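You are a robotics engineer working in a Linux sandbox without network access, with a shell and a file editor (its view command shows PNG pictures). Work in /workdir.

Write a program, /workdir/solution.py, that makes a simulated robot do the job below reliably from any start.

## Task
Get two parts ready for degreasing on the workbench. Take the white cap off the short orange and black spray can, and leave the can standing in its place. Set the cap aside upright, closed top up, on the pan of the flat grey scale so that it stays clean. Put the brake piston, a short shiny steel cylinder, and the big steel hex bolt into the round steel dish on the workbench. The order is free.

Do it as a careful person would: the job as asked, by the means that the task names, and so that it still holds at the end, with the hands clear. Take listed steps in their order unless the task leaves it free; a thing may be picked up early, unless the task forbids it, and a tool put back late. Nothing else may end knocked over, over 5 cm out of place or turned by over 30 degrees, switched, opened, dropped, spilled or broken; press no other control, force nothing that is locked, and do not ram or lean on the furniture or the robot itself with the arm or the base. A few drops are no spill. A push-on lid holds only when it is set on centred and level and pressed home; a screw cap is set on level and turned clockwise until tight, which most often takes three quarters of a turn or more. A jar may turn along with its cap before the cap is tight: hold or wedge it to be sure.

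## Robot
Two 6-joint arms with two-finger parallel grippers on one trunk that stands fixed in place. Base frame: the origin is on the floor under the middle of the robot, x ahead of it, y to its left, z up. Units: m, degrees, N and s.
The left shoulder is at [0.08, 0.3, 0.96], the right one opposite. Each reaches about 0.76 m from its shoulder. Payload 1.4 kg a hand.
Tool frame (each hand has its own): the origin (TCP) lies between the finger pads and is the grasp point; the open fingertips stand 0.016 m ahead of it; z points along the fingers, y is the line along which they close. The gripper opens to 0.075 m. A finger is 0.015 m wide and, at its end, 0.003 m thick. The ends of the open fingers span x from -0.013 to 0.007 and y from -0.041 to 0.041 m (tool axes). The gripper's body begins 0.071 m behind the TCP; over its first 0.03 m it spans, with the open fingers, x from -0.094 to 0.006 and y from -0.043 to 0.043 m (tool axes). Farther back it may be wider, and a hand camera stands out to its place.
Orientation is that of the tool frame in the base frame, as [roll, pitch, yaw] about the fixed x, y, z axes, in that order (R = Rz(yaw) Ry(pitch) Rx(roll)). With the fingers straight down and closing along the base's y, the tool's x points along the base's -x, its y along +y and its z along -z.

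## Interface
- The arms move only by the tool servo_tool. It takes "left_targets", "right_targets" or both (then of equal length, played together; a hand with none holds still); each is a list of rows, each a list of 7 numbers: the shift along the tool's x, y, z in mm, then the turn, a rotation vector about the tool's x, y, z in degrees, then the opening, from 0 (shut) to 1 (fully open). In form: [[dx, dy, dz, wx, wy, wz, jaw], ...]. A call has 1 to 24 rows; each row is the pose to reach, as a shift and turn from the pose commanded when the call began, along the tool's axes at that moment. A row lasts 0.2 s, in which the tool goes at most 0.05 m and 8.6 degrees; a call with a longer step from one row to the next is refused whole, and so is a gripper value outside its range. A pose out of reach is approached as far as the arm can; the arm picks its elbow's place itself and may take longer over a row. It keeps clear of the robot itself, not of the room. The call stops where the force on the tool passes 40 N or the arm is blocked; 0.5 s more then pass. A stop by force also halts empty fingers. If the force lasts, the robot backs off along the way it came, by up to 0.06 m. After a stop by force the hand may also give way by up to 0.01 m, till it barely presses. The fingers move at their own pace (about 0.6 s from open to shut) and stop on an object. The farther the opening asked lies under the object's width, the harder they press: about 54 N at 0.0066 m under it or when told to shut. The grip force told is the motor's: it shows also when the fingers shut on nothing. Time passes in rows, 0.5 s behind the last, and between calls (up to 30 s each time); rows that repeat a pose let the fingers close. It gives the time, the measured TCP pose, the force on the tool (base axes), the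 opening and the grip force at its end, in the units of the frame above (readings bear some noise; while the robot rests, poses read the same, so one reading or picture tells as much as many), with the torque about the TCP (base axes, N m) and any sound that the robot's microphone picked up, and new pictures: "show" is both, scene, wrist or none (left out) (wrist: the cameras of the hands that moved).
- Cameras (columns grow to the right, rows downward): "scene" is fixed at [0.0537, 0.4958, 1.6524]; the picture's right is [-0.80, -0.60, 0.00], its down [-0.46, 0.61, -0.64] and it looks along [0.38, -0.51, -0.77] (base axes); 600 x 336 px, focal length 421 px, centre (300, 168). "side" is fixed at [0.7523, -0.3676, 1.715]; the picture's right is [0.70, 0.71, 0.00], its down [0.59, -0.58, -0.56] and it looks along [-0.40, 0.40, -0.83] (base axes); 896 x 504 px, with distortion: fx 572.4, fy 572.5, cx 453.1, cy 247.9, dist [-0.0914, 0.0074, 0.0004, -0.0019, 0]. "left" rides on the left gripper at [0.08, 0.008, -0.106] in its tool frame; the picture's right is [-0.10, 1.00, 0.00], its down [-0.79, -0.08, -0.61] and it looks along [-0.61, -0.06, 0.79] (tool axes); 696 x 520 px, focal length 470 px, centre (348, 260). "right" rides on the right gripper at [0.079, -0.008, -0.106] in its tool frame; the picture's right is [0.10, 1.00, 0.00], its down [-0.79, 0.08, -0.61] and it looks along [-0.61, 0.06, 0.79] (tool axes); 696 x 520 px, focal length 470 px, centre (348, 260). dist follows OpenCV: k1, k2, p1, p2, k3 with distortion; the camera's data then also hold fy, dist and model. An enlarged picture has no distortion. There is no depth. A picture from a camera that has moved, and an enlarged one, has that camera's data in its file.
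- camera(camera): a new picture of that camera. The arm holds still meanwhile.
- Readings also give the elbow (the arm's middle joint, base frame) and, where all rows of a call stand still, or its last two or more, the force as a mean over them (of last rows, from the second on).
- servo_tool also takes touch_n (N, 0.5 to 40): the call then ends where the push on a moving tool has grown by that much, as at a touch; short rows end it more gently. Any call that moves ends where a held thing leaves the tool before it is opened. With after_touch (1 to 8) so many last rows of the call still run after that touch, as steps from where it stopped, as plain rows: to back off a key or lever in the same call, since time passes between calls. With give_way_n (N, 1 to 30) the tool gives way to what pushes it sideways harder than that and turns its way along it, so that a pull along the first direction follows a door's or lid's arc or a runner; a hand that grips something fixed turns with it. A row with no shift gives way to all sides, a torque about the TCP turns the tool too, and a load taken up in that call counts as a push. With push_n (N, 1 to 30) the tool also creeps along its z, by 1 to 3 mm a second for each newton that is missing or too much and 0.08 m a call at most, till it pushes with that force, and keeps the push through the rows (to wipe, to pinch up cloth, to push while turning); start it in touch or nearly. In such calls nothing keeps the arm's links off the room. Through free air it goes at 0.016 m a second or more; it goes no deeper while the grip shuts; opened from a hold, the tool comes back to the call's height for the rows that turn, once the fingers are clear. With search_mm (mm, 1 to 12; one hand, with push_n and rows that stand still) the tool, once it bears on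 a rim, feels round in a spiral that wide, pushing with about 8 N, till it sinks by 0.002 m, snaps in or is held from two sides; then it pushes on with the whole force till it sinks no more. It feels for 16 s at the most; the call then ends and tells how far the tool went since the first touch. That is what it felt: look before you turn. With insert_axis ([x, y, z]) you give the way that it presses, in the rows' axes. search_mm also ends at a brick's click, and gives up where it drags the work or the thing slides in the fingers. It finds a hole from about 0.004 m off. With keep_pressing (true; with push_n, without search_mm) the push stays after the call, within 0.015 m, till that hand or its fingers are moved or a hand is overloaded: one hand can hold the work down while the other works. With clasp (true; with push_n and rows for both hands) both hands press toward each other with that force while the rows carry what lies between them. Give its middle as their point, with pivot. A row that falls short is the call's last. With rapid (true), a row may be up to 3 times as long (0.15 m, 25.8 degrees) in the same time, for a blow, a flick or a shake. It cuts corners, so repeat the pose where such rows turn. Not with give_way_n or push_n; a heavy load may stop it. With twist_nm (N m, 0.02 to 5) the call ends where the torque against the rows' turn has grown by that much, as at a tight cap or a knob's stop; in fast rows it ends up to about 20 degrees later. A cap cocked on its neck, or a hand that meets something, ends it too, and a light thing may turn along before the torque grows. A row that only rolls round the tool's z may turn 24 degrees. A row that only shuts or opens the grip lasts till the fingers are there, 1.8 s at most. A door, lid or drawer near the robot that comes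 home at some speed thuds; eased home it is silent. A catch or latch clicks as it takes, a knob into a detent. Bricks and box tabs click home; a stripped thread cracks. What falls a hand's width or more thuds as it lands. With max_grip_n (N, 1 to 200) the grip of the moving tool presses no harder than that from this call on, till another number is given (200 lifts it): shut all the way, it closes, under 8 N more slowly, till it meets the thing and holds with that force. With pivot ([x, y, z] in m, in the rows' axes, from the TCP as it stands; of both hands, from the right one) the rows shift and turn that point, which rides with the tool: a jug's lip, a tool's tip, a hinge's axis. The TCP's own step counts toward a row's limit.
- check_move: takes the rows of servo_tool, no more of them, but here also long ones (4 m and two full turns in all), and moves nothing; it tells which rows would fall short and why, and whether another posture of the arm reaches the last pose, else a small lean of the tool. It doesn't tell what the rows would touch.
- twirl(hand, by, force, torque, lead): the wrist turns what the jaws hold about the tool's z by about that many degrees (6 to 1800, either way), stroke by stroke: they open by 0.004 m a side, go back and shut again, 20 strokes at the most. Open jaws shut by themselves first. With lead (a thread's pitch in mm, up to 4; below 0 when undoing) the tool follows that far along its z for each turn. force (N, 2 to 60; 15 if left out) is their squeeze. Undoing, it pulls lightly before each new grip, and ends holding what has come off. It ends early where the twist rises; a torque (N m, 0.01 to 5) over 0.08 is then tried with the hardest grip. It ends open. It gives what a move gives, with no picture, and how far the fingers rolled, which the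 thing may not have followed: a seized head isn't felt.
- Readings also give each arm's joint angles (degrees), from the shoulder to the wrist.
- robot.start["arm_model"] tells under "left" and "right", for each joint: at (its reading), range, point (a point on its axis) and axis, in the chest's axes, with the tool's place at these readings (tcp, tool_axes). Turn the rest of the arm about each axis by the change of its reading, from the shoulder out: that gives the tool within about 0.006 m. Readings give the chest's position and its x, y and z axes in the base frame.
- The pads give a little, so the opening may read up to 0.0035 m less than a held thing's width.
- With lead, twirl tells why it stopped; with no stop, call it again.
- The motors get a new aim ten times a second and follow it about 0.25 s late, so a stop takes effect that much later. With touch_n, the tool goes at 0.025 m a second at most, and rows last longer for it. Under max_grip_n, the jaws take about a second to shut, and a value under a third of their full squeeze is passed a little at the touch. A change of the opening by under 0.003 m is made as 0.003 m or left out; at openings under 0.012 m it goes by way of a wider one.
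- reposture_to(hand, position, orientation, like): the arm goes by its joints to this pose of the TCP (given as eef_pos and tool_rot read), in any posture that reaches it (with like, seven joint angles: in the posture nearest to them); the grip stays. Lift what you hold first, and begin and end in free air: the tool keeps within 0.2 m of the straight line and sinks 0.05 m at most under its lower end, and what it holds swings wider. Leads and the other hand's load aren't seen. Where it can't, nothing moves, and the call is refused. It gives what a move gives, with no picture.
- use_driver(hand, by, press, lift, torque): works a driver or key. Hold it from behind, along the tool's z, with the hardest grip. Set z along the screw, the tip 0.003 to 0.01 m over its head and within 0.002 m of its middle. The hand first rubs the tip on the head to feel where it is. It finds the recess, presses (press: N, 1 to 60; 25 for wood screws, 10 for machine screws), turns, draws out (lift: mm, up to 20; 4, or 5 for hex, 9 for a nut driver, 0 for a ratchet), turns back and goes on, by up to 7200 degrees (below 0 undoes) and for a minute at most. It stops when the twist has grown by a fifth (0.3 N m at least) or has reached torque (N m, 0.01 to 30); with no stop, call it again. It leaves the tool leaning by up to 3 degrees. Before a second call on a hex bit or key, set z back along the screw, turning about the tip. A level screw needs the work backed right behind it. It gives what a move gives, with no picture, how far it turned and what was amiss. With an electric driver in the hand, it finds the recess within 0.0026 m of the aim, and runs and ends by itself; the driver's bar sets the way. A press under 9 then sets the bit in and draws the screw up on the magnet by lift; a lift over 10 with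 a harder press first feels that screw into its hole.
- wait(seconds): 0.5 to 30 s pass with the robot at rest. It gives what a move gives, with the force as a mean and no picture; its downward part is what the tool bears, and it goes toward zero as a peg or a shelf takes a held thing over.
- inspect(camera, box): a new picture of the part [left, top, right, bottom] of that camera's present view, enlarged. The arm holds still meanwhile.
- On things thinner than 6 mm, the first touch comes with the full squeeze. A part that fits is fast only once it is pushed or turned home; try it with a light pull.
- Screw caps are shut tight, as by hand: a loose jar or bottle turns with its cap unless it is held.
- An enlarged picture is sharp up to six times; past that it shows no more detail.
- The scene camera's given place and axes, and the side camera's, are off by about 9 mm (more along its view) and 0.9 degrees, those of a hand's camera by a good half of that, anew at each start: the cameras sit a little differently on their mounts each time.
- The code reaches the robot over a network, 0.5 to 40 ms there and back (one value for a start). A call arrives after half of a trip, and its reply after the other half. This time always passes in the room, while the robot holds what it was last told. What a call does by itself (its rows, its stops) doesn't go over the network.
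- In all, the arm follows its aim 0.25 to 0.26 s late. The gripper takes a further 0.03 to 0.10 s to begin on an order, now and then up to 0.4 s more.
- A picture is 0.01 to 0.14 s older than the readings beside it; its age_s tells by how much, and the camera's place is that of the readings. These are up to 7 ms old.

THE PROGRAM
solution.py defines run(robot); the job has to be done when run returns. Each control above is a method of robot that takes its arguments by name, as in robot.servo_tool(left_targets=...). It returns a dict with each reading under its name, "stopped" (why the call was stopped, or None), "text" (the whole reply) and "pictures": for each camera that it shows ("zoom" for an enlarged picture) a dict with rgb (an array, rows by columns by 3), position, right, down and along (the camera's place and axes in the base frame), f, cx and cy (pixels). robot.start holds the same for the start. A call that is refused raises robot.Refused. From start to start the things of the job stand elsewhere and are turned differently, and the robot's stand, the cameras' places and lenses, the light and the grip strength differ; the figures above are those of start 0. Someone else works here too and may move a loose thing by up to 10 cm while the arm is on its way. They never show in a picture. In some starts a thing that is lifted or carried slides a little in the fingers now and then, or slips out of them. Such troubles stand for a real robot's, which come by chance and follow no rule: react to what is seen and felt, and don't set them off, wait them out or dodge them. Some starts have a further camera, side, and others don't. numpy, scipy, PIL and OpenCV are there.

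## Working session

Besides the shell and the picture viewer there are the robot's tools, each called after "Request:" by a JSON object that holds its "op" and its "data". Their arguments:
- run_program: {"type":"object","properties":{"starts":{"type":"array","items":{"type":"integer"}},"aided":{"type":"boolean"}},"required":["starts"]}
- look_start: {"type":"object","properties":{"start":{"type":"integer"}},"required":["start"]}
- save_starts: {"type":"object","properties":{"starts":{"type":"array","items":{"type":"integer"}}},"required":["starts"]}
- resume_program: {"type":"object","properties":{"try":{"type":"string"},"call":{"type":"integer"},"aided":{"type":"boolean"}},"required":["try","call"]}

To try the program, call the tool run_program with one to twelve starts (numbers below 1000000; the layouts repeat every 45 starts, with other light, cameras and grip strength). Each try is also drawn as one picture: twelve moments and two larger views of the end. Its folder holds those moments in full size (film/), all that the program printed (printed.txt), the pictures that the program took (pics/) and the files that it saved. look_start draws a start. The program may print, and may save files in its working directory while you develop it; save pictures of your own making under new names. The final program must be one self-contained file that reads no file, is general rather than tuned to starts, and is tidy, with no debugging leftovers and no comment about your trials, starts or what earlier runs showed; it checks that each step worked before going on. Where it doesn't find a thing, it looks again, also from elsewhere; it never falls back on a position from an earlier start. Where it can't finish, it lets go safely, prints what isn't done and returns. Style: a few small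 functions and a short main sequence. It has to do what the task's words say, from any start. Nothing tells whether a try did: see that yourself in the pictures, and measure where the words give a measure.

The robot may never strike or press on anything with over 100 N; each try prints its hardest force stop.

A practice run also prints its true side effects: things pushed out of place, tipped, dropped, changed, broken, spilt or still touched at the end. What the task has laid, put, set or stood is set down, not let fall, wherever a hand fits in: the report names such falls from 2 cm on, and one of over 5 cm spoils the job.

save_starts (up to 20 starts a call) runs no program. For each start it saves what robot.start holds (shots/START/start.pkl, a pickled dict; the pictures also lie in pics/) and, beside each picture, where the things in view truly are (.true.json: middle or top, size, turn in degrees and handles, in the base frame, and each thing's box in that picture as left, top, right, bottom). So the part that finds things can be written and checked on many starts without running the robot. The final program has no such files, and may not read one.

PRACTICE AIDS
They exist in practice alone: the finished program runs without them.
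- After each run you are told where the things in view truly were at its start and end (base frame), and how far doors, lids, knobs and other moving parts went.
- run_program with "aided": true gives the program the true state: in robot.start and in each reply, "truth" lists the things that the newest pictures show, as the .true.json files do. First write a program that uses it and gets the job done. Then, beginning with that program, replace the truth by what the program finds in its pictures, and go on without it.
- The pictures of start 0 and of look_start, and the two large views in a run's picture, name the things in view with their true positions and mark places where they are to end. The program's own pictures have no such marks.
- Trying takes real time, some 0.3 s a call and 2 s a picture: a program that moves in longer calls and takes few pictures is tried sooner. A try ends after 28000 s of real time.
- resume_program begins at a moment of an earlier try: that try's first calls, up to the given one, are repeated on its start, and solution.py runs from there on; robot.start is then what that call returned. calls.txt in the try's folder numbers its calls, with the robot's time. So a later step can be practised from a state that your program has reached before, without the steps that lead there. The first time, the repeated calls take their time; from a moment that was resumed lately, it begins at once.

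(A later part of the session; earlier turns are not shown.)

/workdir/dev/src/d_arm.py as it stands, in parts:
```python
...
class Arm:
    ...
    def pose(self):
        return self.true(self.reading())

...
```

Request:
{"op": "run_program", "data": {"starts": [1,2,3,4,5,6,7,8], "aided": true}}

```text
start 1: the program ran to its end; ended at 392 s after 254 calls; force stops 0; side effects: lubricant can was pushed out of place; lubricant can/cap is still touched; picture: runs/015_start1/film.png
truly, at the start (base frame, m): small capped brake cleaner can middle [0.601, -0.002, 0.931], turned -83.0 degrees; lid middle [0.601, -0.002, 1.003], turned -83.0 degrees; scale pan top [0.52, 0.2, 0.883], turned -90.0 degrees; brake piston middle [0.401, -0.083, 0.865], turned -83.0 degrees; steel parts dish middle [0.46, -0.225, 0.871], turned -90.0 degrees; M10 hex bolt middle [0.663, -0.135, 0.858], turned -124.0 degrees; scale tare key middle [0.42, 0.147, 0.879], slid to -0.0 (shut 0.0, open 0.002); parts scale middle [0.495, 0.2, 0.866], turned -90.0 degrees; sponge middle [0.68, -0.355, 0.866]; brake cleaner can middle [0.67, 0.215, 0.996], turned -90.0 degrees; left workbench drawer middle [0.675, 0.239, 0.724], slid to 0.0 (shut 0.0, open 0.685); middle workbench drawer middle [0.675, -0.2, 0.724], slid to 0.0 (shut 0.0, open 0.685); copper paste tin middle [0.675, 0.11, 0.863], turned -90.0 degrees
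truly, at the end (base frame, m): small capped brake cleaner can middle [0.184, 0.309, 0.964], turned -17.0 degrees; lid middle [0.215, 0.318, 1.029], turned -18.0 degrees; scale pan top [0.52, 0.2, 0.883], turned -90.0 degrees; brake piston middle [0.435, -0.201, 0.879], turned -154.0 degrees; steel parts dish middle [0.46, -0.225, 0.871], turned -90.0 degrees; M10 hex bolt middle [0.661, -0.132, 0.858], turned -128.0 degrees; scale tare key middle [0.42, 0.147, 0.879], slid to -0.0 (shut 0.0, open 0.002); parts scale middle [0.495, 0.2, 0.866], turned -90.0 degrees
truly, parts that move: scale tare key slides from 0 (shut) to 2 (open) mm: -0 at the start, -0 to -0 on the way, -0 at the end; left workbench drawer slides from 0 (shut) to 685 (open) mm: 0 at the start, 0 to 0 on the way, 0 at the end; middle workbench drawer slides from 0 (shut) to 685 (open) mm: 0 at the start, 0 to 0 on the way, 0 at the end; bench can spray button slides from 0 (shut) to 3 (open) mm: -0 at the start, -0 to -0 on the way, -0 at the end; bronze bush slides from 0 (shut) to 26 (open) mm: 0 at the start, 0 to 0 on the way, 0 at the end
the fingers shut beside the bolt
the left hand was stopped: stopped in row 13 (left hand): the arm was blocked; the command
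the fingers shut beside the bolt
the can is not to be found

start 2: the program ran to its end; ended at 234 s after 166 calls; force stops 0; side effects: parts dish was pushed out of place; picture: runs/015_start2/film.png
truly, at the start (base frame, m): small capped brake cleaner can middle [0.534, 0.021, 0.931], turned 42.0 degrees; lid middle [0.534, 0.021, 1.003], turned 42.0 degrees; scale pan top [0.52, 0.3, 0.883], turned -90.0 degrees; brake piston middle [0.423, 0.042, 0.865], turned 134.0 degrees; steel parts dish middle [0.508, -0.222, 0.871], turned -58.0 degrees; M10 hex bolt middle [0.662, -0.007, 0.858], turned -128.0 degrees; scale tare key middle [0.42, 0.247, 0.879], slid to -0.0 (shut 0.0, open 0.002); parts scale middle [0.495, 0.3, 0.866], turned -90.0 degrees; sponge middle [0.68, -0.255, 0.866]; brake disc middle [0.72, -0.42, 0.852], turned -90.0 degrees; middle workbench drawer middle [0.675, -0.1, 0.724], slid to 0.0 (shut 0.0, open 0.685); brake cleaner can middle [0.67, 0.315, 0.996], turned -90.0 degrees; copper paste tin middle [0.675, 0.21, 0.863], turned -90.0 degrees; wire brush middle [0.775, -0.16, 0.87], turned -90.0 degrees; left workbench drawer middle [0.675, 0.339, 0.724], slid to 0.0 (shut 0.0, open 0.685); measuring jug middle [0.68, -0.62, 0.922], turned -90.0 degrees
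truly, at the end (base frame, m): small capped brake cleaner can middle [0.532, 0.017, 0.931], turned 40.0 degrees; lid middle [0.5, 0.306, 0.906], turned 118.0 degrees; scale pan top [0.52, 0.3, 0.883], turned -90.0 degrees; brake piston middle [0.488, -0.309, 0.884], turned 62.0 degrees; steel parts dish middle [0.486, -0.275, 0.871], turned -28.0 degrees; M10 hex bolt middle [0.501, -0.293, 0.873], turned 154.0 degrees; scale tare key middle [0.42, 0.247, 0.879], slid to -0.0 (shut 0.0, open 0.002); parts scale middle [0.495, 0.3, 0.866], turned -90.0 degrees
truly, parts that move: scale tare key slides from 0 (shut) to 2 (open) mm: -0 at the start, -0 to -0 on the way, -0 at the end; middle workbench drawer slides from 0 (shut) to 685 (open) mm: 0 at the start, 0 to 0 on the way, 0 at the end; left workbench drawer slides from 0 (shut) to 685 (open) mm: 0 at the start, 0 to 0 on the way, 0 at the end; bench can spray button slides from 0 (shut) to 3 (open) mm: -0 at the start, -0 to -0 on the way, -0 at the end; right workbench drawer slides from 0 (shut) to 685 (open) mm: 0 at the start, 0 to 0 on the way, 0 at the end

start 3: the program ran to its end; ended at 377 s after 262 calls; force stops 0; side effects: none; picture: runs/015_start3/film.png
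truly, at the start (base frame, m): small capped brake cleaner can middle [0.6, -0.024, 0.931], turned 122.0 degrees; lid middle [0.6, -0.024, 1.003], turned 122.0 degrees; scale pan top [0.52, 0.25, 0.883], turned -90.0 degrees; brake piston middle [0.394, 0.023, 0.865], turned 83.0 degrees; steel parts dish middle [0.52, -0.265, 0.871], turned -1.0 degrees; M10 hex bolt middle [0.649, -0.207, 0.858], turned -84.0 degrees; scale tare key middle [0.42, 0.197, 0.879], slid to -0.0 (shut 0.0, open 0.002); parts scale middle [0.495, 0.25, 0.866], turned -90.0 degrees; sponge middle [0.68, -0.305, 0.866]; middle workbench drawer middle [0.675, -0.15, 0.724], slid to 0.0 (shut 0.0, open 0.685); brake disc middle [0.72, -0.47, 0.852], turned -90.0 degrees; brake cleaner can middle [0.67, 0.265, 0.996], turned -90.0 degrees; wire brush middle [0.775, -0.21, 0.87], turned -90.0 degrees; copper paste tin middle [0.675, 0.16, 0.863], turned -90.0 degrees; left workbench drawer middle [0.675, 0.289, 0.724], slid to 0.0 (shut 0.0, open 0.685)
truly, at the end (base frame, m): small capped brake cleaner can middle [0.593, -0.021, 0.931], turned 123.0 degrees; lid middle [0.494, 0.258, 0.906], turned 173.0 degrees; scale pan top [0.52, 0.25, 0.883], turned -90.0 degrees; brake piston middle [0.502, -0.236, 0.879], turned 44.0 degrees; steel parts dish middle [0.541, -0.232, 0.871], turned 2.0 degrees; M10 hex bolt middle [0.546, -0.229, 0.872], turned -85.0 degrees; scale tare key middle [0.42, 0.197, 0.879], slid to -0.0 (shut 0.0, open 0.002); parts scale middle [0.495, 0.25, 0.866], turned -90.0 degrees
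truly, parts that move: scale tare key slides from 0 (shut) to 2 (open) mm: -0 at the start, -0 to -0 on the way, -0 at the end; middle workbench drawer slides from 0 (shut) to 685 (open) mm: 0 at the start, 0 to 0 on the way, 0 at the end; left workbench drawer slides from 0 (shut) to 685 (open) mm: 0 at the start, 0 to 0 on the way, 0 at the end; bench can spray button slides from 0 (shut) to 3 (open) mm: -0 at the start, -0 to -0 on the way, -0 at the end; bath timer dial turns from 0 (shut) to 90 (open) degrees: 0 at the start, 0 to 0 on the way, 0 at the end
the fingers shut beside the piston
the fingers shut beside the bolt

start 4: the program ran to its end; ended at 365 s after 252 calls; force stops 0; side effects: none; picture: runs/015_start4/film.png
truly, at the start (base frame, m): small capped brake cleaner can middle [0.487, 0.115, 0.931], turned 85.0 degrees; lid middle [0.487, 0.115, 1.003], turned 85.0 degrees; scale pan top [0.57, 0.25, 0.883], turned -90.0 degrees; brake piston middle [0.612, -0.005, 0.865], turned -132.0 degrees; steel parts dish middle [0.529, -0.265, 0.871], turned -52.0 degrees; M10 hex bolt middle [0.611, -0.087, 0.858], turned 50.0 degrees; scale tare key middle [0.47, 0.197, 0.879], slid to -0.0 (shut 0.0, open 0.002); parts scale middle [0.545, 0.25, 0.866], turned -90.0 degrees; sponge middle [0.73, -0.305, 0.866]; brake cleaner can middle [0.72, 0.265, 0.996], turned -90.0 degrees; copper paste tin middle [0.725, 0.16, 0.863], turned -90.0 degrees; left workbench drawer middle [0.725, 0.289, 0.724], slid to 0.0 (shut 0.0, open 0.685); middle workbench drawer middle [0.725, -0.15, 0.724], slid to 0.0 (shut 0.0, open 0.685); brake disc middle [0.77, -0.47, 0.852], turned -90.0 degrees; bench can spray button middle [0.72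, 0.265, 1.153], slid to -0.0 (shut 0.0, open 0.003); wire brush middle [0.825, -0.21, 0.87], turned -90.0 degrees
truly, at the end (base frame, m): small capped brake cleaner can middle [0.485, 0.116, 0.931], turned 86.0 degrees; lid middle [0.561, 0.255, 0.906], turned 157.0 degrees; scale pan top [0.57, 0.25, 0.883], turned -90.0 degrees; brake piston middle [0.534, -0.238, 0.879], turned -94.0 degrees; steel parts dish middle [0.529, -0.265, 0.871], turned -52.0 degrees; M10 hex bolt middle [0.52, -0.282, 0.872], turned -16.0 degrees; scale tare key middle [0.47, 0.197, 0.879], slid to -0.0 (shut 0.0, open 0.002); parts scale middle [0.545, 0.25, 0.866], turned -90.0 degrees
truly, parts that move: scale tare key slides from 0 (shut) to 2 (open) mm: -0 at the start, -0 to -0 on the way, -0 at the end; left workbench drawer slides from 0 (shut) to 685 (open) mm: 0 at the start, 0 to 0 on the way, 0 at the end; middle workbench drawer slides from 0 (shut) to 685 (open) mm: 0 at the start, 0 to 0 on the way, 0 at the end; bench can spray button slides from 0 (shut) to 3 (open) mm: -0 at the start, -0 to -0 on the way, -0 at the end; right workbench drawer slides from 0 (shut) to 685 (open) mm: 0 at the start, 0 to 0 on the way, 0 at the end; bronze bush slides from 0 (shut) to 26 (open) mm: 0 at the start, 0 to 0 on the way, 0 at the end
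the right hand was stopped: stopped in row 4 (right hand): the held thing left the tool; t
the right hand was stopped: stopped in row 5 (right hand): the held thing left the tool; t

start 5: the program ran to its end; ended at 215 s after 159 calls; force stops 0; side effects: none; picture: runs/015_start5/film.png
truly, at the start (base frame, m): small capped brake cleaner can middle [0.452, 0.1, 0.931], turned -118.0 degrees; lid middle [0.452, 0.1, 1.003], turned -118.0 degrees; scale pan top [0.47, 0.25, 0.883], turned -90.0 degrees; brake piston middle [0.569, -0.06, 0.865], turned -51.0 degrees; steel parts dish middle [0.41, -0.272, 0.871], turned -37.0 degrees; M10 hex bolt middle [0.446, -0.116, 0.858], turned -147.0 degrees; scale tare key middle [0.37, 0.197, 0.879], slid to -0.0 (shut 0.0, open 0.002); sponge middle [0.63, -0.305, 0.866]; parts scale middle [0.445, 0.25, 0.866], turned -90.0 degrees; wire brush middle [0.725, -0.21, 0.87], turned -90.0 degrees; brake disc middle [0.67, -0.47, 0.852], turned -90.0 degrees; float bowl middle [0.8, -0.278, 0.867], turned -80.0 degrees; front sprocket middle [0.8, -0.17, 0.854], turned -90.0 degrees; brake cleaner can middle [0.62, 0.265, 0.996], turned -90.0 degrees; copper paste tin middle [0.625, 0.16, 0.863], turned -90.0 degrees; left workbench drawer middle [0.625, 0.289, 0.724], slid to 0.0 (shut 0.0, open 0.685)
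truly, at the end (base frame, m): small capped brake cleaner can middle [0.448, 0.101, 0.931], turned -118.0 degrees; lid middle [0.469, 0.251, 0.906], turned -37.0 degrees; scale pan top [0.47, 0.25, 0.883], turned -90.0 degrees; brake piston middle [0.387, -0.288, 0.879], turned -33.0 degrees; steel parts dish middle [0.41, -0.272, 0.871], turned -37.0 degrees; M10 hex bolt middle [0.427, -0.252, 0.872], turned -175.0 degrees; scale tare key middle [0.37, 0.197, 0.879], slid to -0.0 (shut 0.0, open 0.002); parts scale middle [0.445, 0.25, 0.866], turned -90.0 degrees; brake cleaner can middle [0.62, 0.265, 0.996], turned -90.0 degrees; bench can spray button middle [0.62, 0.265, 1.153], slid to -0.0 (shut 0.0, open 0.003)
truly, parts that move: scale tare key slides from 0 (shut) to 2 (open) mm: -0 at the start, -0 to -0 on the way, -0 at the end; left workbench drawer slides from 0 (shut) to 685 (open) mm: 0 at the start, 0 to 0 on the way, 0 at the end; bench can spray button slides from 0 (shut) to 3 (open) mm: -0 at the start, -0 to -0 on the way, -0 at the end; middle workbench drawer slides from 0 (shut) to 685 (open) mm: 0 at the start, 0 to 0 on the way, 0 at the end; right workbench drawer slides from 0 (shut) to 685 (open) mm: 0 at the start, 0 to 0 on the way, 0 at the end; bronze bush slides from 0 (shut) to 26 (open) mm: 0 at the start, 0 to 0 on the way, 0 at the end

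start 6: the program ran to its end; ended at 212 s after 162 calls; force stops 0; side effects: none; picture: runs/015_start6/film.png
truly, at the start (base frame, m): small capped brake cleaner can middle [0.479, 0.067, 0.931], turned 55.0 degrees; lid middle [0.479, 0.067, 1.003], turned 55.0 degrees; scale pan top [0.47, 0.25, 0.883], turned -90.0 degrees; brake piston middle [0.337, -0.116, 0.865], turned -75.0 degrees; steel parts dish middle [0.48, -0.264, 0.871], turned 129.0 degrees; M10 hex bolt middle [0.629, -0.131, 0.858], turned 113.0 degrees; scale tare key middle [0.37, 0.197, 0.879], slid to -0.0 (shut 0.0, open 0.002); parts scale middle [0.445, 0.25, 0.866], turned -90.0 degrees; sponge middle [0.63, -0.305, 0.866]; brake cleaner can middle [0.62, 0.265, 0.996], turned -90.0 degrees; copper paste tin middle [0.625, 0.16, 0.863], turned -90.0 degrees; left workbench drawer middle [0.625, 0.289, 0.724], slid to 0.0 (shut 0.0, open 0.685); middle workbench drawer middle [0.625, -0.15, 0.724], slid to 0.0 (shut 0.0, open 0.685); brake disc middle [0.67, -0.47, 0.852], turned -90.0 degrees; bench can spray button middle [0.62, 0.265, 1.153], slid to -0.0 (shut 0.0, open 0.003); wire brush middle [0.725, -0.21, 0.87], turned -90.0 degrees
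truly, at the end (base frame, m): small capped brake cleaner can middle [0.478, 0.066, 0.931], turned 55.0 degrees; lid middle [0.454, 0.246, 0.906], turned 134.0 degrees; scale pan top [0.47, 0.25, 0.883], turned -90.0 degrees; brake piston middle [0.442, -0.258, 0.879], turned -99.0 degrees; steel parts dish middle [0.48, -0.264, 0.871], turned 129.0 degrees; M10 hex bolt middle [0.496, -0.272, 0.872], turned 73.0 degrees; scale tare key middle [0.37, 0.197, 0.879], slid to -0.0 (shut 0.0, open 0.002); parts scale middle [0.445, 0.25, 0.866], turned -90.0 degrees; brake cleaner can middle [0.62, 0.265, 0.996], turned -90.0 degrees; bench can spray button middle [0.62, 0.265, 1.153], slid to -0.0 (shut 0.0, open 0.003); sponge middle [0.63, -0.305, 0.866]
truly, parts that move: scale tare key slides from 0 (shut) to 2 (open) mm: -0 at the start, -0 to -0 on the way, -0 at the end; left workbench drawer slides from 0 (shut) to 685 (open) mm: 0 at the start, 0 to 0 on the way, 0 at the end; middle workbench drawer slides from 0 (shut) to 685 (open) mm: 0 at the start, 0 to 0 on the way, 0 at the end; bench can spray button slides from 0 (shut) to 3 (open) mm: -0 at the start, -0 to -0 on the way, -0 at the end; bronze bush slides from 0 (shut) to 26 (open) mm: 0 at the start, 0 to 0 on the way, 0 at the end

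start 7: the program ran to its end; ended at 470 s after 304 calls; force stops 0; side effects: none; picture: runs/015_start7/film.png
truly, at the start (base frame, m): small capped brake cleaner can middle [0.474, 0.077, 0.931], turned -166.0 degrees; lid middle [0.474, 0.077, 1.003], turned -166.0 degrees; scale pan top [0.57, 0.25, 0.883], turned -90.0 degrees; brake piston middle [0.581, -0.06, 0.865], turned 103.0 degrees; steel parts dish middle [0.491, -0.298, 0.871], turned 31.0 degrees; M10 hex bolt middle [0.726, -0.071, 0.858], turned 107.0 degrees; scale tare key middle [0.47, 0.197, 0.879], slid to -0.0 (shut 0.0, open 0.002); parts scale middle [0.545, 0.25, 0.866], turned -90.0 degrees; brake cleaner can middle [0.72, 0.265, 0.996], turned -90.0 degrees; copper paste tin middle [0.725, 0.16, 0.863], turned -90.0 degrees; left workbench drawer middle [0.725, 0.289, 0.724], slid to 0.0 (shut 0.0, open 0.685); bench can spray button middle [0.72, 0.265, 1.153], slid to -0.0 (shut 0.0, open 0.003); sponge middle [0.73, -0.305, 0.866]; red workshop rag middle [0.8, 0.454, 0.855], its own corners [[0.67, 0.579, 0.853], [0.672, 0.332, 0.855], [0.929, 0.333, 0.853], [0.93, 0.58, 0.854]], 97% lying open; radiator cap middle [0.835, 0.23, 0.856], turned -90.0 degrees
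truly, at the end (base frame, m): small capped brake cleaner can middle [0.468, 0.073, 0.931], turned -167.0 degrees; lid middle [0.574, 0.255, 0.906], turned -84.0 degrees; scale pan top [0.57, 0.25, 0.883], turned -90.0 degrees; brake piston middle [0.464, -0.286, 0.879], turned 54.0 degrees; steel parts dish middle [0.491, -0.298, 0.871], turned 31.0 degrees; M10 hex bolt middle [0.675, -0.087, 0.858], turned 155.0 degrees; scale tare key middle [0.47, 0.197, 0.879], slid to -0.0 (shut 0.0, open 0.002); parts scale middle [0.545, 0.25, 0.866], turned -90.0 degrees
truly, parts that move: scale tare key slides from 0 (shut) to 2 (open) mm: -0 at the start, -0 to -0 on the way, -0 at the end; left workbench drawer slides from 0 (shut) to 685 (open) mm: 0 at the start, 0 to 0 on the way, 0 at the end; bench can spray button slides from 0 (shut) to 3 (open) mm: -0 at the start, -0 to -0 on the way, -0 at the end; middle workbench drawer slides from 0 (shut) to 685 (open) mm: 0 at the start, 0 to 0 on the way, 0 at the end; right workbench drawer slides from 0 (shut) to 685 (open) mm: 0 at the start, 0 to 0 on the way, 0 at the end; bronze bush slides from 0 (shut) to 26 (open) mm: 0 at the start, 0 to 0 on the way, 0 at the end
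the fingers shut beside the bolt
the fingers shut beside the bolt
the fingers shut beside the bolt
the fingers shut beside the bolt

start 8: the program ran to its end; ended at 368 s after 256 calls; force stops 0; side effects: none; picture: runs/015_start8/film.png
truly, at the start (base frame, m): small capped brake cleaner can middle [0.526, 0.035, 0.931], turned 15.0 degrees; lid middle [0.526, 0.035, 1.003], turned 15.0 degrees; scale pan top [0.47, 0.25, 0.883], turned -90.0 degrees; brake piston middle [0.502, -0.133, 0.865], turned -56.0 degrees; steel parts dish middle [0.456, -0.306, 0.871], turned -91.0 degrees; M10 hex bolt middle [0.645, -0.119, 0.858], turned 15.0 degrees; scale tare key middle [0.37, 0.197, 0.879], slid to -0.0 (shut 0.0, open 0.002); parts scale middle [0.445, 0.25, 0.866], turned -90.0 degrees; sponge middle [0.63, -0.305, 0.866]; brake cleaner can middle [0.62, 0.265, 0.996], turned -90.0 degrees; copper paste tin middle [0.625, 0.16, 0.863], turned -90.0 degrees; left workbench drawer middle [0.625, 0.289, 0.724], slid to 0.0 (shut 0.0, open 0.685); middle workbench drawer middle [0.625, -0.15, 0.724], slid to 0.0 (shut 0.0, open 0.685); brake disc middle [0.67, -0.47, 0.852], turned -90.0 degrees; bench can spray button middle [0.62, 0.265, 1.153], slid to -0.0 (shut 0.0, open 0.003); wire brush middle [0.725, -0.21, 0.87], turned -90.0 degrees
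truly, at the end (base frame, m): small capped brake cleaner can middle [0.523, 0.036, 0.931], turned 16.0 degrees; lid middle [0.456, 0.251, 0.906], turned 104.0 degrees; scale pan top [0.47, 0.25, 0.883], turned -90.0 degrees; brake piston middle [0.438, -0.329, 0.879], turned -21.0 degrees; steel parts dish middle [0.456, -0.306, 0.871], turned -91.0 degrees; M10 hex bolt middle [0.474, -0.302, 0.872], turned -47.0 degrees; scale tare key middle [0.37, 0.197, 0.879], slid to -0.0 (shut 0.0, open 0.002); parts scale middle [0.445, 0.25, 0.866], turned -90.0 degrees; brake cleaner can middle [0.62, 0.265, 0.996], turned -90.0 degrees; bench can spray button middle [0.62, 0.265, 1.153], slid to -0.0 (shut 0.0, open 0.003); sponge middle [0.63, -0.305, 0.866]
truly, parts that move: scale tare key slides from 0 (shut) to 2 (open) mm: -0 at the start, -0 to -0 on the way, -0 at the end; left workbench drawer slides from 0 (shut) to 685 (open) mm: 0 at the start, 0 to 0 on the way, 0 at the end; middle workbench drawer slides from 0 (shut) to 685 (open) mm: 0 at the start, 0 to 0 on the way, 0 at the end; bench can spray button slides from 0 (shut) to 3 (open) mm: -0 at the start, -0 to -0 on the way, -0 at the end; bath timer dial turns from 0 (shut) to 90 (open) degrees: 0 at the start, 0 to 0 on the way, 0 at the end
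the right hand was stopped: stopped in row 5 (right hand): the held thing left the tool; t
the fingers shut beside the bolt
```

```bash
cd /workdir; ls runs | tail -10; for s in 1 2 3 4 7 8; do echo "== $s"; grep -n "TROUBLE\|>> survey\|>> put_in\|>> set_cap\|draw_nearer" runs/015_start$s/notes.txt | cut -c1-150; done
```

```text
014_start0
014_start1
015_start1
015_start2
015_start3
015_start4
015_start5
015_start6
015_start7
015_start8
== 1
12:>> survey 
102:!! TROUBLE in pick_up the fingers shut beside the bolt
107:>> survey 
196:>> survey 
268:!! TROUBLE in pick_up the fingers shut beside the bolt
272:>> survey 
325:>> survey 
== 2
12:>> survey 
210:>> survey 
== 3
12:>> survey 
64:!! TROUBLE in pick_up the fingers shut beside the piston
69:>> survey 
124:!! TROUBLE in pick_up the fingers shut beside the bolt
129:>> survey 
323:>> survey 
== 4
12:>> survey 
76:!! TROUBLE in travel the right hand was stopped: stopped in row 4 (right hand): the held thing left the tool; the commanded pose is now the measure
80:>> survey 
234:!! TROUBLE in travel the right hand was stopped: stopped in row 5 (right hand): the held thing left the tool; the commanded pose is now the measur
238:>> survey 
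315:>> survey 
== 7
12:>> survey 
85:>> draw_nearer  bolt
86:plan (draw_nearer [8.9916, 54.9405, 91.651] [0.54, 1.05, 0.93]) [56 1.2s]
118:!! TROUBLE in pick_up the fingers shut beside the bolt
123:>> survey 
245:!! TROUBLE in pick_up the fingers shut beside the bolt
250:>> survey 
303:!! TROUBLE in pick_up the fingers shut beside the bolt
308:>> survey 
360:!! TROUBLE in pick_up the fingers shut beside the bolt
365:>> survey 
== 8
12:>> survey 
65:!! TROUBLE in pick_up the right hand was stopped: stopped in row 5 (right hand): the held thing left the tool; the commanded pose is now the measur
70:>> survey 
126:!! TROUBLE in pick_up the fingers shut beside the bolt
131:>> survey 
301:>> survey 
```

```bash
cd /workdir; cat > dev/n.sh <<'EOF'
#!/bin/bash
# n.sh run from to
sed -n "$2,$3p" /workdir/runs/$1/notes.txt | grep -v "^>> travel" | sed 's/stopped in row/STOP row/; s/the force on the tool changed by as much.*/touch/; s/; the commanded pose.*//; s/, /,/g' | cut -c1-${4:-190}
EOF
chmod +x dev/n.sh; dev/n.sh 015_start1 82 104; echo ----; dev/n.sh 015_start1 255 268; echo ---- 3; dev/n.sh 015_start3 51 66;  dev/n.sh 015_start3 108 125
```

```text
   #55 85.5 r 1 r [3.3,-1.7,14.3,0.2,0.3,0.0,0.0] {'touch_n': 4} -> (0.4403 -0.1989 0.8927) F (0.4 -0.1 0.0) w 0.032 STOP row 1 (right hand): touch
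   #56 86.6 r 2 r [0.0,0.0,0.0,0.0,0.0,0.0,0.6]  -> (0.4387 -0.1989 0.8926) F (-3.7 -0.6 -1.4) w 0.0459  
   #57 88.1 r 5 r [-7.6,4.8,-59.4,-0.0,-0.0,-0.0,0.6]  -> (0.4379 -0.1995 0.9456) F (-1.4 -1.8 -1.8) w 0.0459  
>> pick_up  bolt
refine (can (0.7707 [0.5977,0.0098,0.85,0.0]) moved [1.9,3.5,0.0,0.0] sight 1.0) [58 0.1s]
refine (dish (0.7469 [0.4614,-0.2192,0.85,0.0]) moved [0.5,-2.8,0.0,0.0] sight 0.85) [59 0.0s]
plan (plan_pick [53.0151,46.0961,58.016,-0.0031,-0.0191] [0.96,0.77,0.99,0.93,0.98,1.77,1.03]) [59 1.5s]
   #60 90.9 r 2 r [0.0,0.0,0.0,0.0,0.0,0.0,0.5]  -> (0.438 -0.1993 0.9477) F (-1.0 -0.4 -2.5) w 0.0399  
minimise (travel [0.0043,0.0,0.0329,0.0498]) [60 0.8s]
   #61 97.1 r 24 r [-80.8,157.7,16.7,-48.4,-25.8,-93.5,0.5]  -> (0.6162 -0.1734 0.9667) F (-9.6 -1.1 -2.0) w 0.0399  
   #62 98.2 r 3 r [-0.1,-11.2,18.3,-0.0,-0.0,0.0,0.5]  -> (0.6336 -0.1701 0.9561) F (-10.6 -0.8 -2.2) w 0.0399  
   #63 98.9 r 1 r [11.3,2.7,8.4,-1.0,1.3,0.9,0.5]  -> (0.6321 -0.1689 0.943) F (5.2 -0.2 1.5) w 0.0399  
refine (bolt (0.532 [0.6628,-0.1257,0.85,4.1421]) moved [2.1,3.4,0.0,-16.7] sight 2.0) [65 0.2s]
   #66 101.0 r 5 r [15.2,1.2,60.0,-0.2,-0.0,0.1,0.5]  -> (0.6509 -0.139 0.8939) F (-3.2 -1.3 -0.6) w 0.0399  
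   #67 102.0 r 1 r [14.0,-3.5,14.0,0.5,-0.1,-0.1,0.5] {'touch_n': 4} -> (0.6506 -0.1395 0.8911) F (-3.7 -0.2 -0.4) w 0.0399 STOP row 1 (right hand): touch
   #68 102.9 r 1 r [11.4,-3.5,12.7,0.8,-0.5,-0.3,0.5] {'touch_n': 4} -> (0.6511 -0.1397 0.8911) F (-0.9 -0.4 -0.6) w 0.0399 STOP row 1 (right hand): touch
   #69 103.9 r 1 r [11.5,-3.0,12.6,0.8,-0.4,-0.3,0.5] {'touch_n': 4} -> (0.6507 -0.1396 0.8888) F (-3.0 -1.3 -1.5) w 0.0399 STOP row 1 (right hand): touch
   #70 105.2 r 2 r [0.0,0.0,0.0,0.0,0.0,0.0,0.0] {'max_grip_n': 200} -> (0.6543 -0.1383 0.8981) F (-0.7 -0.7 -0.5) w 0.0  
      TRUE bolt [0.661,-0.132,0.858] yaw -128.0 tilt 0
!! TROUBLE in pick_up the fingers shut beside the bolt
>> withdraw 
   #71 106.1 l 2 r [0.0,0.0,0.0,0.0,0.0,0.0,1.0]  -> (0.2188 0.3281 1.0395) F (0.0 0.5 0.0) w 0.0749  
----
plan (plan_pick [50.4777,45.4779,55.4373,0.0138,-0.0147] [1.04,0.77,1.03,0.97,1.16,1.85,0.99]) [177 1.9s]
   #178 289.0 r 2 r [0.0,0.0,0.0,0.0,0.0,0.0,0.5]  -> (0.2191 -0.3302 1.0473) F (0.4 0.7 0.3) w 0.0399  (stops so far: 1)
   #179 293.3 r 19 r [-251.4,253.0,284.1,-38.1,-15.4,-48.5,0.5]  -> (0.6265 -0.1655 0.944) F (-4.8 -0.9 0.5) w 0.0399  (stops so far: 1)
refine (bolt (0.551 [0.6579,-0.1277,0.85,4.0894]) moved [0.1,0.0,0.0,30.0] sight 2.0) [181 0.3s]
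   #182 295.6 r 5 r [14.5,-0.2,60.8,-0.3,-0.2,-0.7,0.5]  -> (0.6509 -0.136 0.8942) F (-5.8 -1.8 0.2) w 0.0399  (stops so far: 1)
   #183 296.5 r 1 r [15.6,-1.5,11.8,0.5,0.1,0.2,0.5] {'touch_n': 4} -> (0.6513 -0.1354 0.896) F (-6.3 -2.6 -2.1) w 0.0399 STOP row 1 (right hand): touch
      TRUE cap [0.21,0.314,1.027] yaw -18.0 tilt 29
   #184 297.4 r 1 r [17.5,-1.7,12.4,0.5,0.2,0.3,0.5] {'touch_n': 4} -> (0.6516 -0.1359 0.8959) F (-5.5 -0.9 -1.0) w 0.0399 STOP row 1 (right hand): touch
      TRUE can [0.176,0.305,0.963] yaw -17.0 tilt 29
   #185 298.3 r 1 r [17.3,-1.1,12.4,0.4,0.2,0.3,0.5] {'touch_n': 4} -> (0.6514 -0.1358 0.896) F (-6.4 -1.2 -1.5) w 0.0399 STOP row 1 (right hand): touch
      TRUE cap [0.209,0.314,1.025] yaw -18.0 tilt 29
   #186 299.4 r 2 r [0.0,0.0,0.0,0.0,0.0,0.0,0.0] {'max_grip_n': 200} -> (0.6522 -0.1354 0.8981) F (-7.4 -1.1 -1.1) w 0.0  (stops so far: 1)
!! TROUBLE in pick_up the fingers shut beside the bolt
---- 3
search (bolt 11 (0.4874 [0.6453,-0.2094,0.85,4.8404])) [35 9.2s]
>> pick_up  piston
refine (can (0.7606 [0.5923,-0.0243,0.85,0.0]) moved [-4.9,1.1,0.0,0.0] sight 1.0) [36 0.1s]
refine (dish (0.7244 [0.5167,-0.268,0.85,0.0]) moved [0.2,-1.2,0.0,0.0] sight 1.0) [37 0.1s]
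plan (plan_pick [44.0375,15.6456,-43.1472,-0.0268,0.0207] [1.0,0.92,3.97,1.0,1.23,1.03,1.01]) [37 1.7s]
   #38 65.8 r 2 r [0.0,0.0,0.0,0.0,0.0,0.0,0.9]  -> (0.2194 -0.3277 1.0403) F (0.7 2.3 0.3) w 0.0639  
   #39 69.8 r 17 r [-51.5,372.5,133.0,-18.6,7.9,-51.5,0.9]  -> (0.3852 0.0187 0.9434) F (-7.8 -7.6 -3.4) w 0.0639  
refine (piston (0.5941 [0.39,0.0195,0.85,0.0]) moved [0.0,-2.3,0.0,0.0] sight 1.9118) [41 0.2s]
   #42 72.1 r 6 r [7.6,2.1,70.9,0.4,-0.4,-0.4,0.9]  -> (0.3957 0.0317 0.8791) F (1.2 1.5 1.9) w 0.0639  
      TRUE piston [0.399,-0.042,0.865] yaw 83.0 tilt 0
   #43 72.9 r 1 r [5.4,-0.8,4.5,0.2,0.4,-0.2,0.9]  -> (0.393 0.0289 0.8706) F (4.4 4.6 4.7) w 0.0639  
   #44 74.2 r 2 r [0.0,0.0,0.0,0.0,0.0,0.0,0.0] {'max_grip_n': 200} -> (0.3932 0.0284 0.8703) F (1.6 1.7 2.3) w 0.0  
!! TROUBLE in pick_up the fingers shut beside the piston
>> withdraw 
   #45 75.2 l 2 r [0.0,0.0,0.0,0.0,0.0,0.0,1.0]  -> (0.2179 0.3296 1.039) F (1.5 -0.8 0.5) w 0.075  
search (bolt 11 (0.5055 [0.6453,-0.2094,0.85,4.8738])) [79 9.5s]
>> pick_up  bolt
refine (can (0.7533 [0.5922,-0.024,0.85,0.0]) moved [-0.8,0.0,0.0,0.0] sight 1.0) [80 0.1s]
refine (dish (0.7417 [0.5168,-0.2687,0.85,0.0]) moved [0.2,-2.2,0.0,0.0] sight 1.0) [81 0.1s]
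plan (plan_pick [9.1442,37.4725,52.248,-0.0044,-0.0015] [0.39,0.81,0.99,1.06,1.03,1.88,1.77]) [81 1.6s]
   #82 141.3 r 2 r [0.0,0.0,0.0,0.0,0.0,0.0,1.0]  -> (0.2201 -0.3233 1.0421) F (0.5 1.5 -0.1) w 0.075  
   #83 145.3 r 17 r [-287.0,178.1,257.3,-10.0,-12.1,-15.8,1.0]  -> (0.6106 -0.2178 0.9358) F (-7.3 -2.8 -0.9) w 0.075  
   #84 146.0 r 1 r [-6.6,3.9,2.4,-0.3,-0.9,-0.8,1.0]  -> (0.6182 -0.2123 0.9381) F (-9.1 -2.6 -1.7) w 0.075  
refine (bolt (0.4668 [0.6431,-0.2097,0.85,4.7038]) moved [-2.2,-0.3,0.0,-170.0] sight 2.0) [86 0.3s]
   #87 148.2 r 5 r [16.2,3.5,55.8,-0.0,0.6,0.0,1.0]  -> (0.6419 -0.2079 0.8879) F (-9.7 -1.9 -0.7) w 0.075  
   #88 148.9 r 1 r [3.2,1.4,1.8,-0.0,0.2,0.1,1.0]  -> (0.6428 -0.2077 0.8856) F (5.1 0.0 1.5) w 0.075  
   #89 149.9 r 1 r [14.5,1.8,14.1,-0.0,0.5,0.1,1.0] {'touch_n': 4} -> (0.6412 -0.2073 0.8852) F (-8.4 -1.3 -1.9) w 0.075 STOP row 1 (right hand): touch
   #90 150.8 r 1 r [12.9,1.1,14.9,0.1,-0.0,0.1,1.0] {'touch_n': 4} -> (0.6412 -0.2073 0.8855) F (-2.9 -1.4 -1.5) w 0.075 STOP row 1 (right hand): touch
   #91 151.9 r 1 r [13.1,1.2,15.1,0.1,-0.0,0.1,1.0] {'touch_n': 4} -> (0.641 -0.2069 0.8851) F (-7.1 -1.5 0.4) w 0.075 STOP row 1 (right hand): touch
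   #92 153.3 r 2 r [0.0,0.0,0.0,0.0,0.0,0.0,0.0] {'max_grip_n': 200} -> (0.6422 -0.2064 0.8887) F (-6.0 -0.9 -0.5) w 0.0  
!! TROUBLE in pick_up the fingers shut beside the bolt
>> withdraw 
```

```bash
cd /workdir; echo 7; dev/n.sh 015_start7 82 120; echo; dev/n.sh 015_start7 290 304; echo 8;  dev/n.sh 015_start8 51 66; dev/n.sh 015_start8 110 127
```

```text
7
refine (can (0.6745 [0.4732,0.0819,0.85,0.0]) moved [0.3,-1.1,0.0,0.0] sight 0.9344) [55 0.1s]
refine (dish (0.7488 [0.4928,-0.2994,0.85,0.0]) moved [-1.1,-0.6,0.0,0.0] sight 0.925) [56 0.1s]
plan (plan_pick [24.5625,52.1375,12.8903,0.0144,0.0041] [0.38,0.74,0.19,-0.15,0.78,1.97,1.25]) [56 1.7s]
>> draw_nearer  bolt
plan (draw_nearer [8.9916,54.9405,91.651] [0.54,1.05,0.93]) [56 1.2s]
   #57 93.8 r 2 r [0.0,0.0,0.0,0.0,0.0,0.0,0.0]  -> (0.4634 -0.2879 0.9389) F (0.6 0.1 -2.1) w 0.0  
minimise (travel [0.024,0.0,0.0093,0.0899]) [57 0.7s]
   #58 99.3 r 21 r [-106.5,272.2,90.8,-31.7,-0.0,67.7,0.0]  -> (0.6842 -0.0791 0.9311) F (-11.3 -4.4 0.1) w 0.0  
   #59 100.1 r 1 r [2.7,-12.7,8.3,1.3,0.1,0.3,0.0]  -> (0.6841 -0.0768 0.9148) F (-4.0 -1.7 1.2) w 0.0  
refine (bolt (0.5823 [0.7294,-0.0689,0.85,1.925]) moved [3.3,2.3,0.0,-80.1] sight 1.5772) [61 0.2s]
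   #62 102.0 r 4 r [1.2,-2.5,48.9,-0.2,0.1,-0.2,0.0]  -> (0.7234 -0.0669 0.8867) F (-14.7 -4.4 1.9) w 0.0  
   #63 103.0 r 2 r [-1.9,-23.3,13.9,0.3,-0.0,-0.2,0.0] {'touch_n': 4} -> (0.7222 -0.0666 0.8808) F (1.0 -0.3 -1.4) w 0.0 STOP row 1 (right hand): touch
   #64 103.9 r 1 r [-2.4,-17.7,11.7,-0.3,0.0,-0.1,0.0] {'touch_n': 4} -> (0.7224 -0.066 0.8815) F (-4.7 -1.7 0.2) w 0.0 STOP row 1 (right hand): touch
   #65 105.4 r 1 r [-2.9,-18.4,11.9,-0.3,0.0,-0.1,0.0] {'touch_n': 4} -> (0.7213 -0.0674 0.8717) F (-10.4 -3.4 0.0) w 0.0 STOP row 1 (right hand): touch
   #66 108.5 r 13 r [-10.4,-40.6,-55.9,-0.0,-0.0,-0.0,0.0]  -> (0.6569 -0.088 0.8728) F (5.4 1.5 -2.0) w 0.0  
      TRUE bolt [0.667,-0.094,0.858] yaw 138.0 tilt 0
   #67 110.3 r 6 r [0.4,32.5,-63.4,0.0,0.0,0.0,0.0]  -> (0.626 -0.0946 0.936) F (5.0 1.9 -1.3) w 0.0  
refine (bolt (0.0094 [0.7239,-0.0761,0.85,1.8616]) moved [-5.6,-7.2,0.0,-63.4] sight 1.5857) [69 0.3s]
search (bolt 2 (0.584 [0.6722,-0.0949,0.85,2.5066])) [69 1.0s]
refine (can (0.5951 [0.4723,0.0828,0.85,0.0]) moved [-1.0,0.8,0.0,0.0] sight 0.4705) [70 0.1s]
refine (dish (0.7229 [0.5003,-0.3023,0.85,0.0]) moved [7.5,-3.0,0.0,0.0] sight 1.0) [71 0.1s]
plan (plan_pick [-8.7088,48.2934,70.286,0.0107,-0.0134] [0.37,0.76,0.7,0.53,1.11,1.16,1.15]) [71 1.4s]
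   #72 114.8 r 2 r [0.0,0.0,0.0,0.0,0.0,0.0,0.5]  -> (0.6254 -0.0948 0.9351) F (3.8 1.9 -0.5) w 0.04  
minimise (travel [0.0,0.0,0.0,0.0]) [72 0.7s]
   #73 119.6 r 18 r [7.6,-4.5,8.4,15.8,-5.5,-79.8,0.5]  -> (0.6261 -0.0867 0.9365) F (-3.0 -2.1 -0.2) w 0.04  
   #74 120.4 r 1 r [6.1,0.5,8.2,0.4,0.7,-0.9,0.5]  -> (0.6281 -0.0864 0.9259) F (-7.1 -4.1 -1.5) w 0.04  
refine (bolt (0.5046 [0.6703,-0.0942,0.85,2.5166]) moved [-2.0,0.7,0.0,9.9] sight 1.5919) [76 0.3s]
   #77 122.6 r 5 r [14.5,-0.1,55.4,0.2,-0.1,0.1,0.5]  -> (0.6567 -0.0899 0.8811) F (-7.2 -3.3 0.9) w 0.04  
   #78 123.3 r 1 r [0.5,-1.0,4.0,-0.5,0.0,0.3,0.5]  -> (0.6606 -0.0907 0.8801) F (5.3 3.1 1.5) w 0.04  
   #79 124.2 r 1 r [16.6,-0.2,13.0,0.2,0.4,-0.1,0.5] {'touch_n': 4} -> (0.6586 -0.0913 0.8757) F (-6.4 -3.0 -1.0) w 0.04 STOP row 1 (right hand): touch
   #80 125.0 r 1 r [11.9,0.6,11.7,-0.1,-0.4,0.2,0.5] {'touch_n': 4} -> (0.66 -0.0911 0.8776) F (-0.4 0.5 -0.3) w 0.04 STOP row 1 (right hand): touch
   #81 125.9 r 1 r [14.2,0.3,11.9,-0.1,-0.2,0.0,0.5] {'touch_n': 4} -> (0.6599 -0.0908 0.8778) F (-1.3 -0.4 0.5) w 0.04 STOP row 1 (right hand): touch
   #82 127.0 r 2 r [0.0,0.0,0.0,0.0,0.0,0.0,0.0] {'max_grip_n': 200} -> (0.6615 -0.0913 0.879) F (-2.4 0.1 -0.6) w 0.0  
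      TRUE bolt [0.669,-0.091,0.858] yaw 138.0 tilt 0
!! TROUBLE in pick_up the fingers shut beside the bolt
>> withdraw 
   #83 128.0 l 2 r [0.0,0.0,0.0,0.0,0.0,0.0,1.0]  -> (0.2172 0.3282 1.0408) F (-0.1 -0.3 -0.4) w 0.075  

>> pick_up  bolt
refine (can (0.6906 [0.4693,0.078,0.85,0.0]) moved [-3.4,3.1,0.0,0.0] sight 0.9392) [213 0.1s]
refine (dish (0.7873 [0.4972,-0.3009,0.85,0.0]) moved [-0.4,-2.6,0.0,0.0] sight 1.0) [214 0.1s]
plan (plan_pick [-10.103,48.5162,-36.5979,0.0106,-0.0171] [0.43,0.76,0.67,0.51,0.98,2.44,1.0]) [214 1.6s]
   #215 342.4 r 2 r [0.0,0.0,0.0,0.0,0.0,0.0,0.5]  -> (0.2133 -0.3234 1.0387) F (1.2 0.1 2.0) w 0.04  
   #216 347.1 r 21 r [-290.6,295.8,263.3,1.1,-22.5,-0.5,0.5]  -> (0.6224 -0.0843 0.9276) F (-6.2 -4.5 0.0) w 0.04  
refine (bolt (0.5436 [0.672,-0.0896,0.85,2.4766]) moved [0.1,2.3,0.0,-46.7] sight 1.5899) [218 0.3s]
   #219 349.6 r 5 r [11.5,3.9,61.5,0.2,-0.4,0.1,0.5]  -> (0.6606 -0.0842 0.8795) F (-3.6 -1.7 1.4) w 0.04  
   #220 350.5 r 1 r [15.6,-2.3,13.8,-0.1,0.6,-0.3,0.5] {'touch_n': 4} -> (0.6613 -0.0834 0.8844) F (-5.0 -1.4 -0.2) w 0.04 STOP row 1 (right hand): touch
   #221 351.4 r 1 r [19.7,-3.1,16.6,0.1,0.8,-0.4,0.5] {'touch_n': 4} -> (0.6609 -0.0835 0.8852) F (-7.8 -3.5 -1.5) w 0.04 STOP row 1 (right hand): touch
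   #222 352.4 r 1 r [20.0,-2.8,17.5,-0.2,0.4,-0.2,0.5] {'touch_n': 4} -> (0.6615 -0.0836 0.8857) F (-5.1 -2.2 -0.8) w 0.04 STOP row 1 (right hand): touch
   #223 353.5 r 2 r [0.0,0.0,0.0,0.0,0.0,0.0,0.0] {'max_grip_n': 200} -> (0.6624 -0.0833 0.8902) F (-7.9 -3.5 -0.5) w 0.0  
!! TROUBLE in pick_up the fingers shut beside the bolt
>> withdraw 
8
search (bolt 11 (0.4062 [0.6358,-0.1158,0.85,0.2094])) [35 10.2s]
>> pick_up  piston
refine (can (0.7002 [0.5155,0.0393,0.85,0.0]) moved [-1.4,0.3,0.0,0.0] sight 1.0) [36 0.1s]
refine (dish (0.7574 [0.4475,-0.305,0.85,0.0]) moved [0.9,-1.0,0.0,0.0] sight 1.0) [37 0.0s]
plan (plan_pick [24.4953,14.1541,-17.2573,-0.0331,0.0044] [1.0,0.93,2.89,1.0,1.05,1.59,1.06]) [37 1.9s]
   #38 63.0 r 2 r [0.0,0.0,0.0,0.0,0.0,0.0,0.9]  -> (0.219 -0.3276 1.0395) F (0.8 1.6 -0.3) w 0.0641  
   #39 66.5 r 15 r [-175.8,238.6,184.5,-11.9,6.7,-36.6,0.9]  -> (0.493 -0.1332 0.9525) F (-5.9 -2.9 -1.9) w 0.0641  
refine (piston (0.5708 [0.4925,-0.131,0.85,0.0]) moved [0.6,-0.8,0.0,0.0] sight 1.4163) [41 0.2s]
   #42 68.8 r 6 r [10.9,5.7,75.7,0.3,0.3,-0.5,0.9]  -> (0.5051 -0.1243 0.8809) F (0.5 -1.4 1.0) w 0.0641  
   #43 69.6 r 1 r [2.6,0.9,3.1,0.1,0.5,0.1,0.9]  -> (0.5037 -0.1244 0.876) F (-0.9 -0.7 1.0) w 0.0641  
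   #44 70.7 r 2 r [0.0,0.0,0.0,0.0,0.0,0.0,0.0] {'max_grip_n': 200} -> (0.5036 -0.1244 0.876) F (-5.3 -1.9 0.5) w 0.0326  
   #45 72.5 r 5 r [-14.2,-2.3,-52.9,0.0,0.0,-0.0,0.0]  -> (0.499 -0.1262 0.9184) F (0.2 -0.4 0.1) w 0.0 STOP row 5 (right hand): the held thing left the tool
      TRUE piston [0.498,-0.14,0.865] yaw -49.0 tilt 0
!! TROUBLE in pick_up the right hand was stopped: STOP row 5 (right hand): the held thing left the tool
>> withdraw 
>> pick_up  bolt
refine (can (0.6774 [0.5158,0.0386,0.85,0.0]) moved [-2.2,0.3,0.0,0.0] sight 1.0) [81 0.1s]
refine (dish (0.7563 [0.4483,-0.3057,0.85,0.0]) moved [0.9,-1.0,0.0,0.0] sight 1.0) [82 0.1s]
plan (plan_pick [22.3499,39.439,24.4121,-0.0112,-0.0082] [0.9,0.8,0.97,0.97,1.8,1.91,1.31]) [82 2.3s]
   #83 133.8 r 2 r [0.0,0.0,0.0,0.0,0.0,0.0,0.5]  -> (0.2241 -0.3291 1.0493) F (0.8 0.1 0.1) w 0.0398  
   #84 138.1 r 19 r [-273.8,253.4,260.9,-17.6,-14.9,-26.2,0.5]  -> (0.6149 -0.129 0.9479) F (-7.7 -3.1 -0.2) w 0.0398  
refine (bolt (0.4467 [0.6347,-0.1154,0.85,0.2655]) moved [-2.2,-0.8,0.0,6.6] sight 1.507) [86 0.2s]
   #87 140.3 r 5 r [13.8,7.1,60.6,-0.2,-0.3,-0.9,0.5]  -> (0.6433 -0.1098 0.8974) F (-3.1 -2.0 0.9) w 0.0398  
   #88 141.0 r 1 r [4.5,-2.1,0.9,0.1,0.3,0.3,0.5]  -> (0.6414 -0.1122 0.8875) F (4.7 1.3 0.9) w 0.0398  
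   #89 141.7 r 1 r [-4.3,-1.5,-4.5,0.2,-0.2,0.2,0.5]  -> (0.6404 -0.1121 0.8895) F (5.0 1.2 -0.3) w 0.0398  
   #90 142.4 r 1 r [-3.5,-1.9,-2.4,0.1,-0.5,0.2,0.5]  -> (0.6426 -0.1122 0.892) F (-1.4 0.2 -2.0) w 0.0398  
   #91 143.2 r 1 r [12.5,0.8,11.9,0.1,0.1,0.2,0.5] {'touch_n': 4} -> (0.6426 -0.1131 0.8904) F (-3.7 -0.7 -0.3) w 0.0398 STOP row 1 (right hand): touch
   #92 144.1 r 1 r [11.0,1.4,10.9,0.1,-0.0,0.1,0.5] {'touch_n': 4} -> (0.6429 -0.113 0.8896) F (1.0 0.5 0.1) w 0.0398 STOP row 1 (right hand): touch
   #93 145.0 r 1 r [10.7,1.4,10.1,0.1,0.0,-0.1,0.5] {'touch_n': 4} -> (0.6433 -0.113 0.8895) F (1.4 0.6 0.8) w 0.0398 STOP row 1 (right hand): touch
   #94 146.3 r 2 r [0.0,0.0,0.0,0.0,0.0,0.0,0.0] {'max_grip_n': 200} -> (0.6473 -0.1119 0.8927) F (4.8 2.3 1.0) w 0.0  
!! TROUBLE in pick_up the fingers shut beside the bolt
>> withdraw 
```

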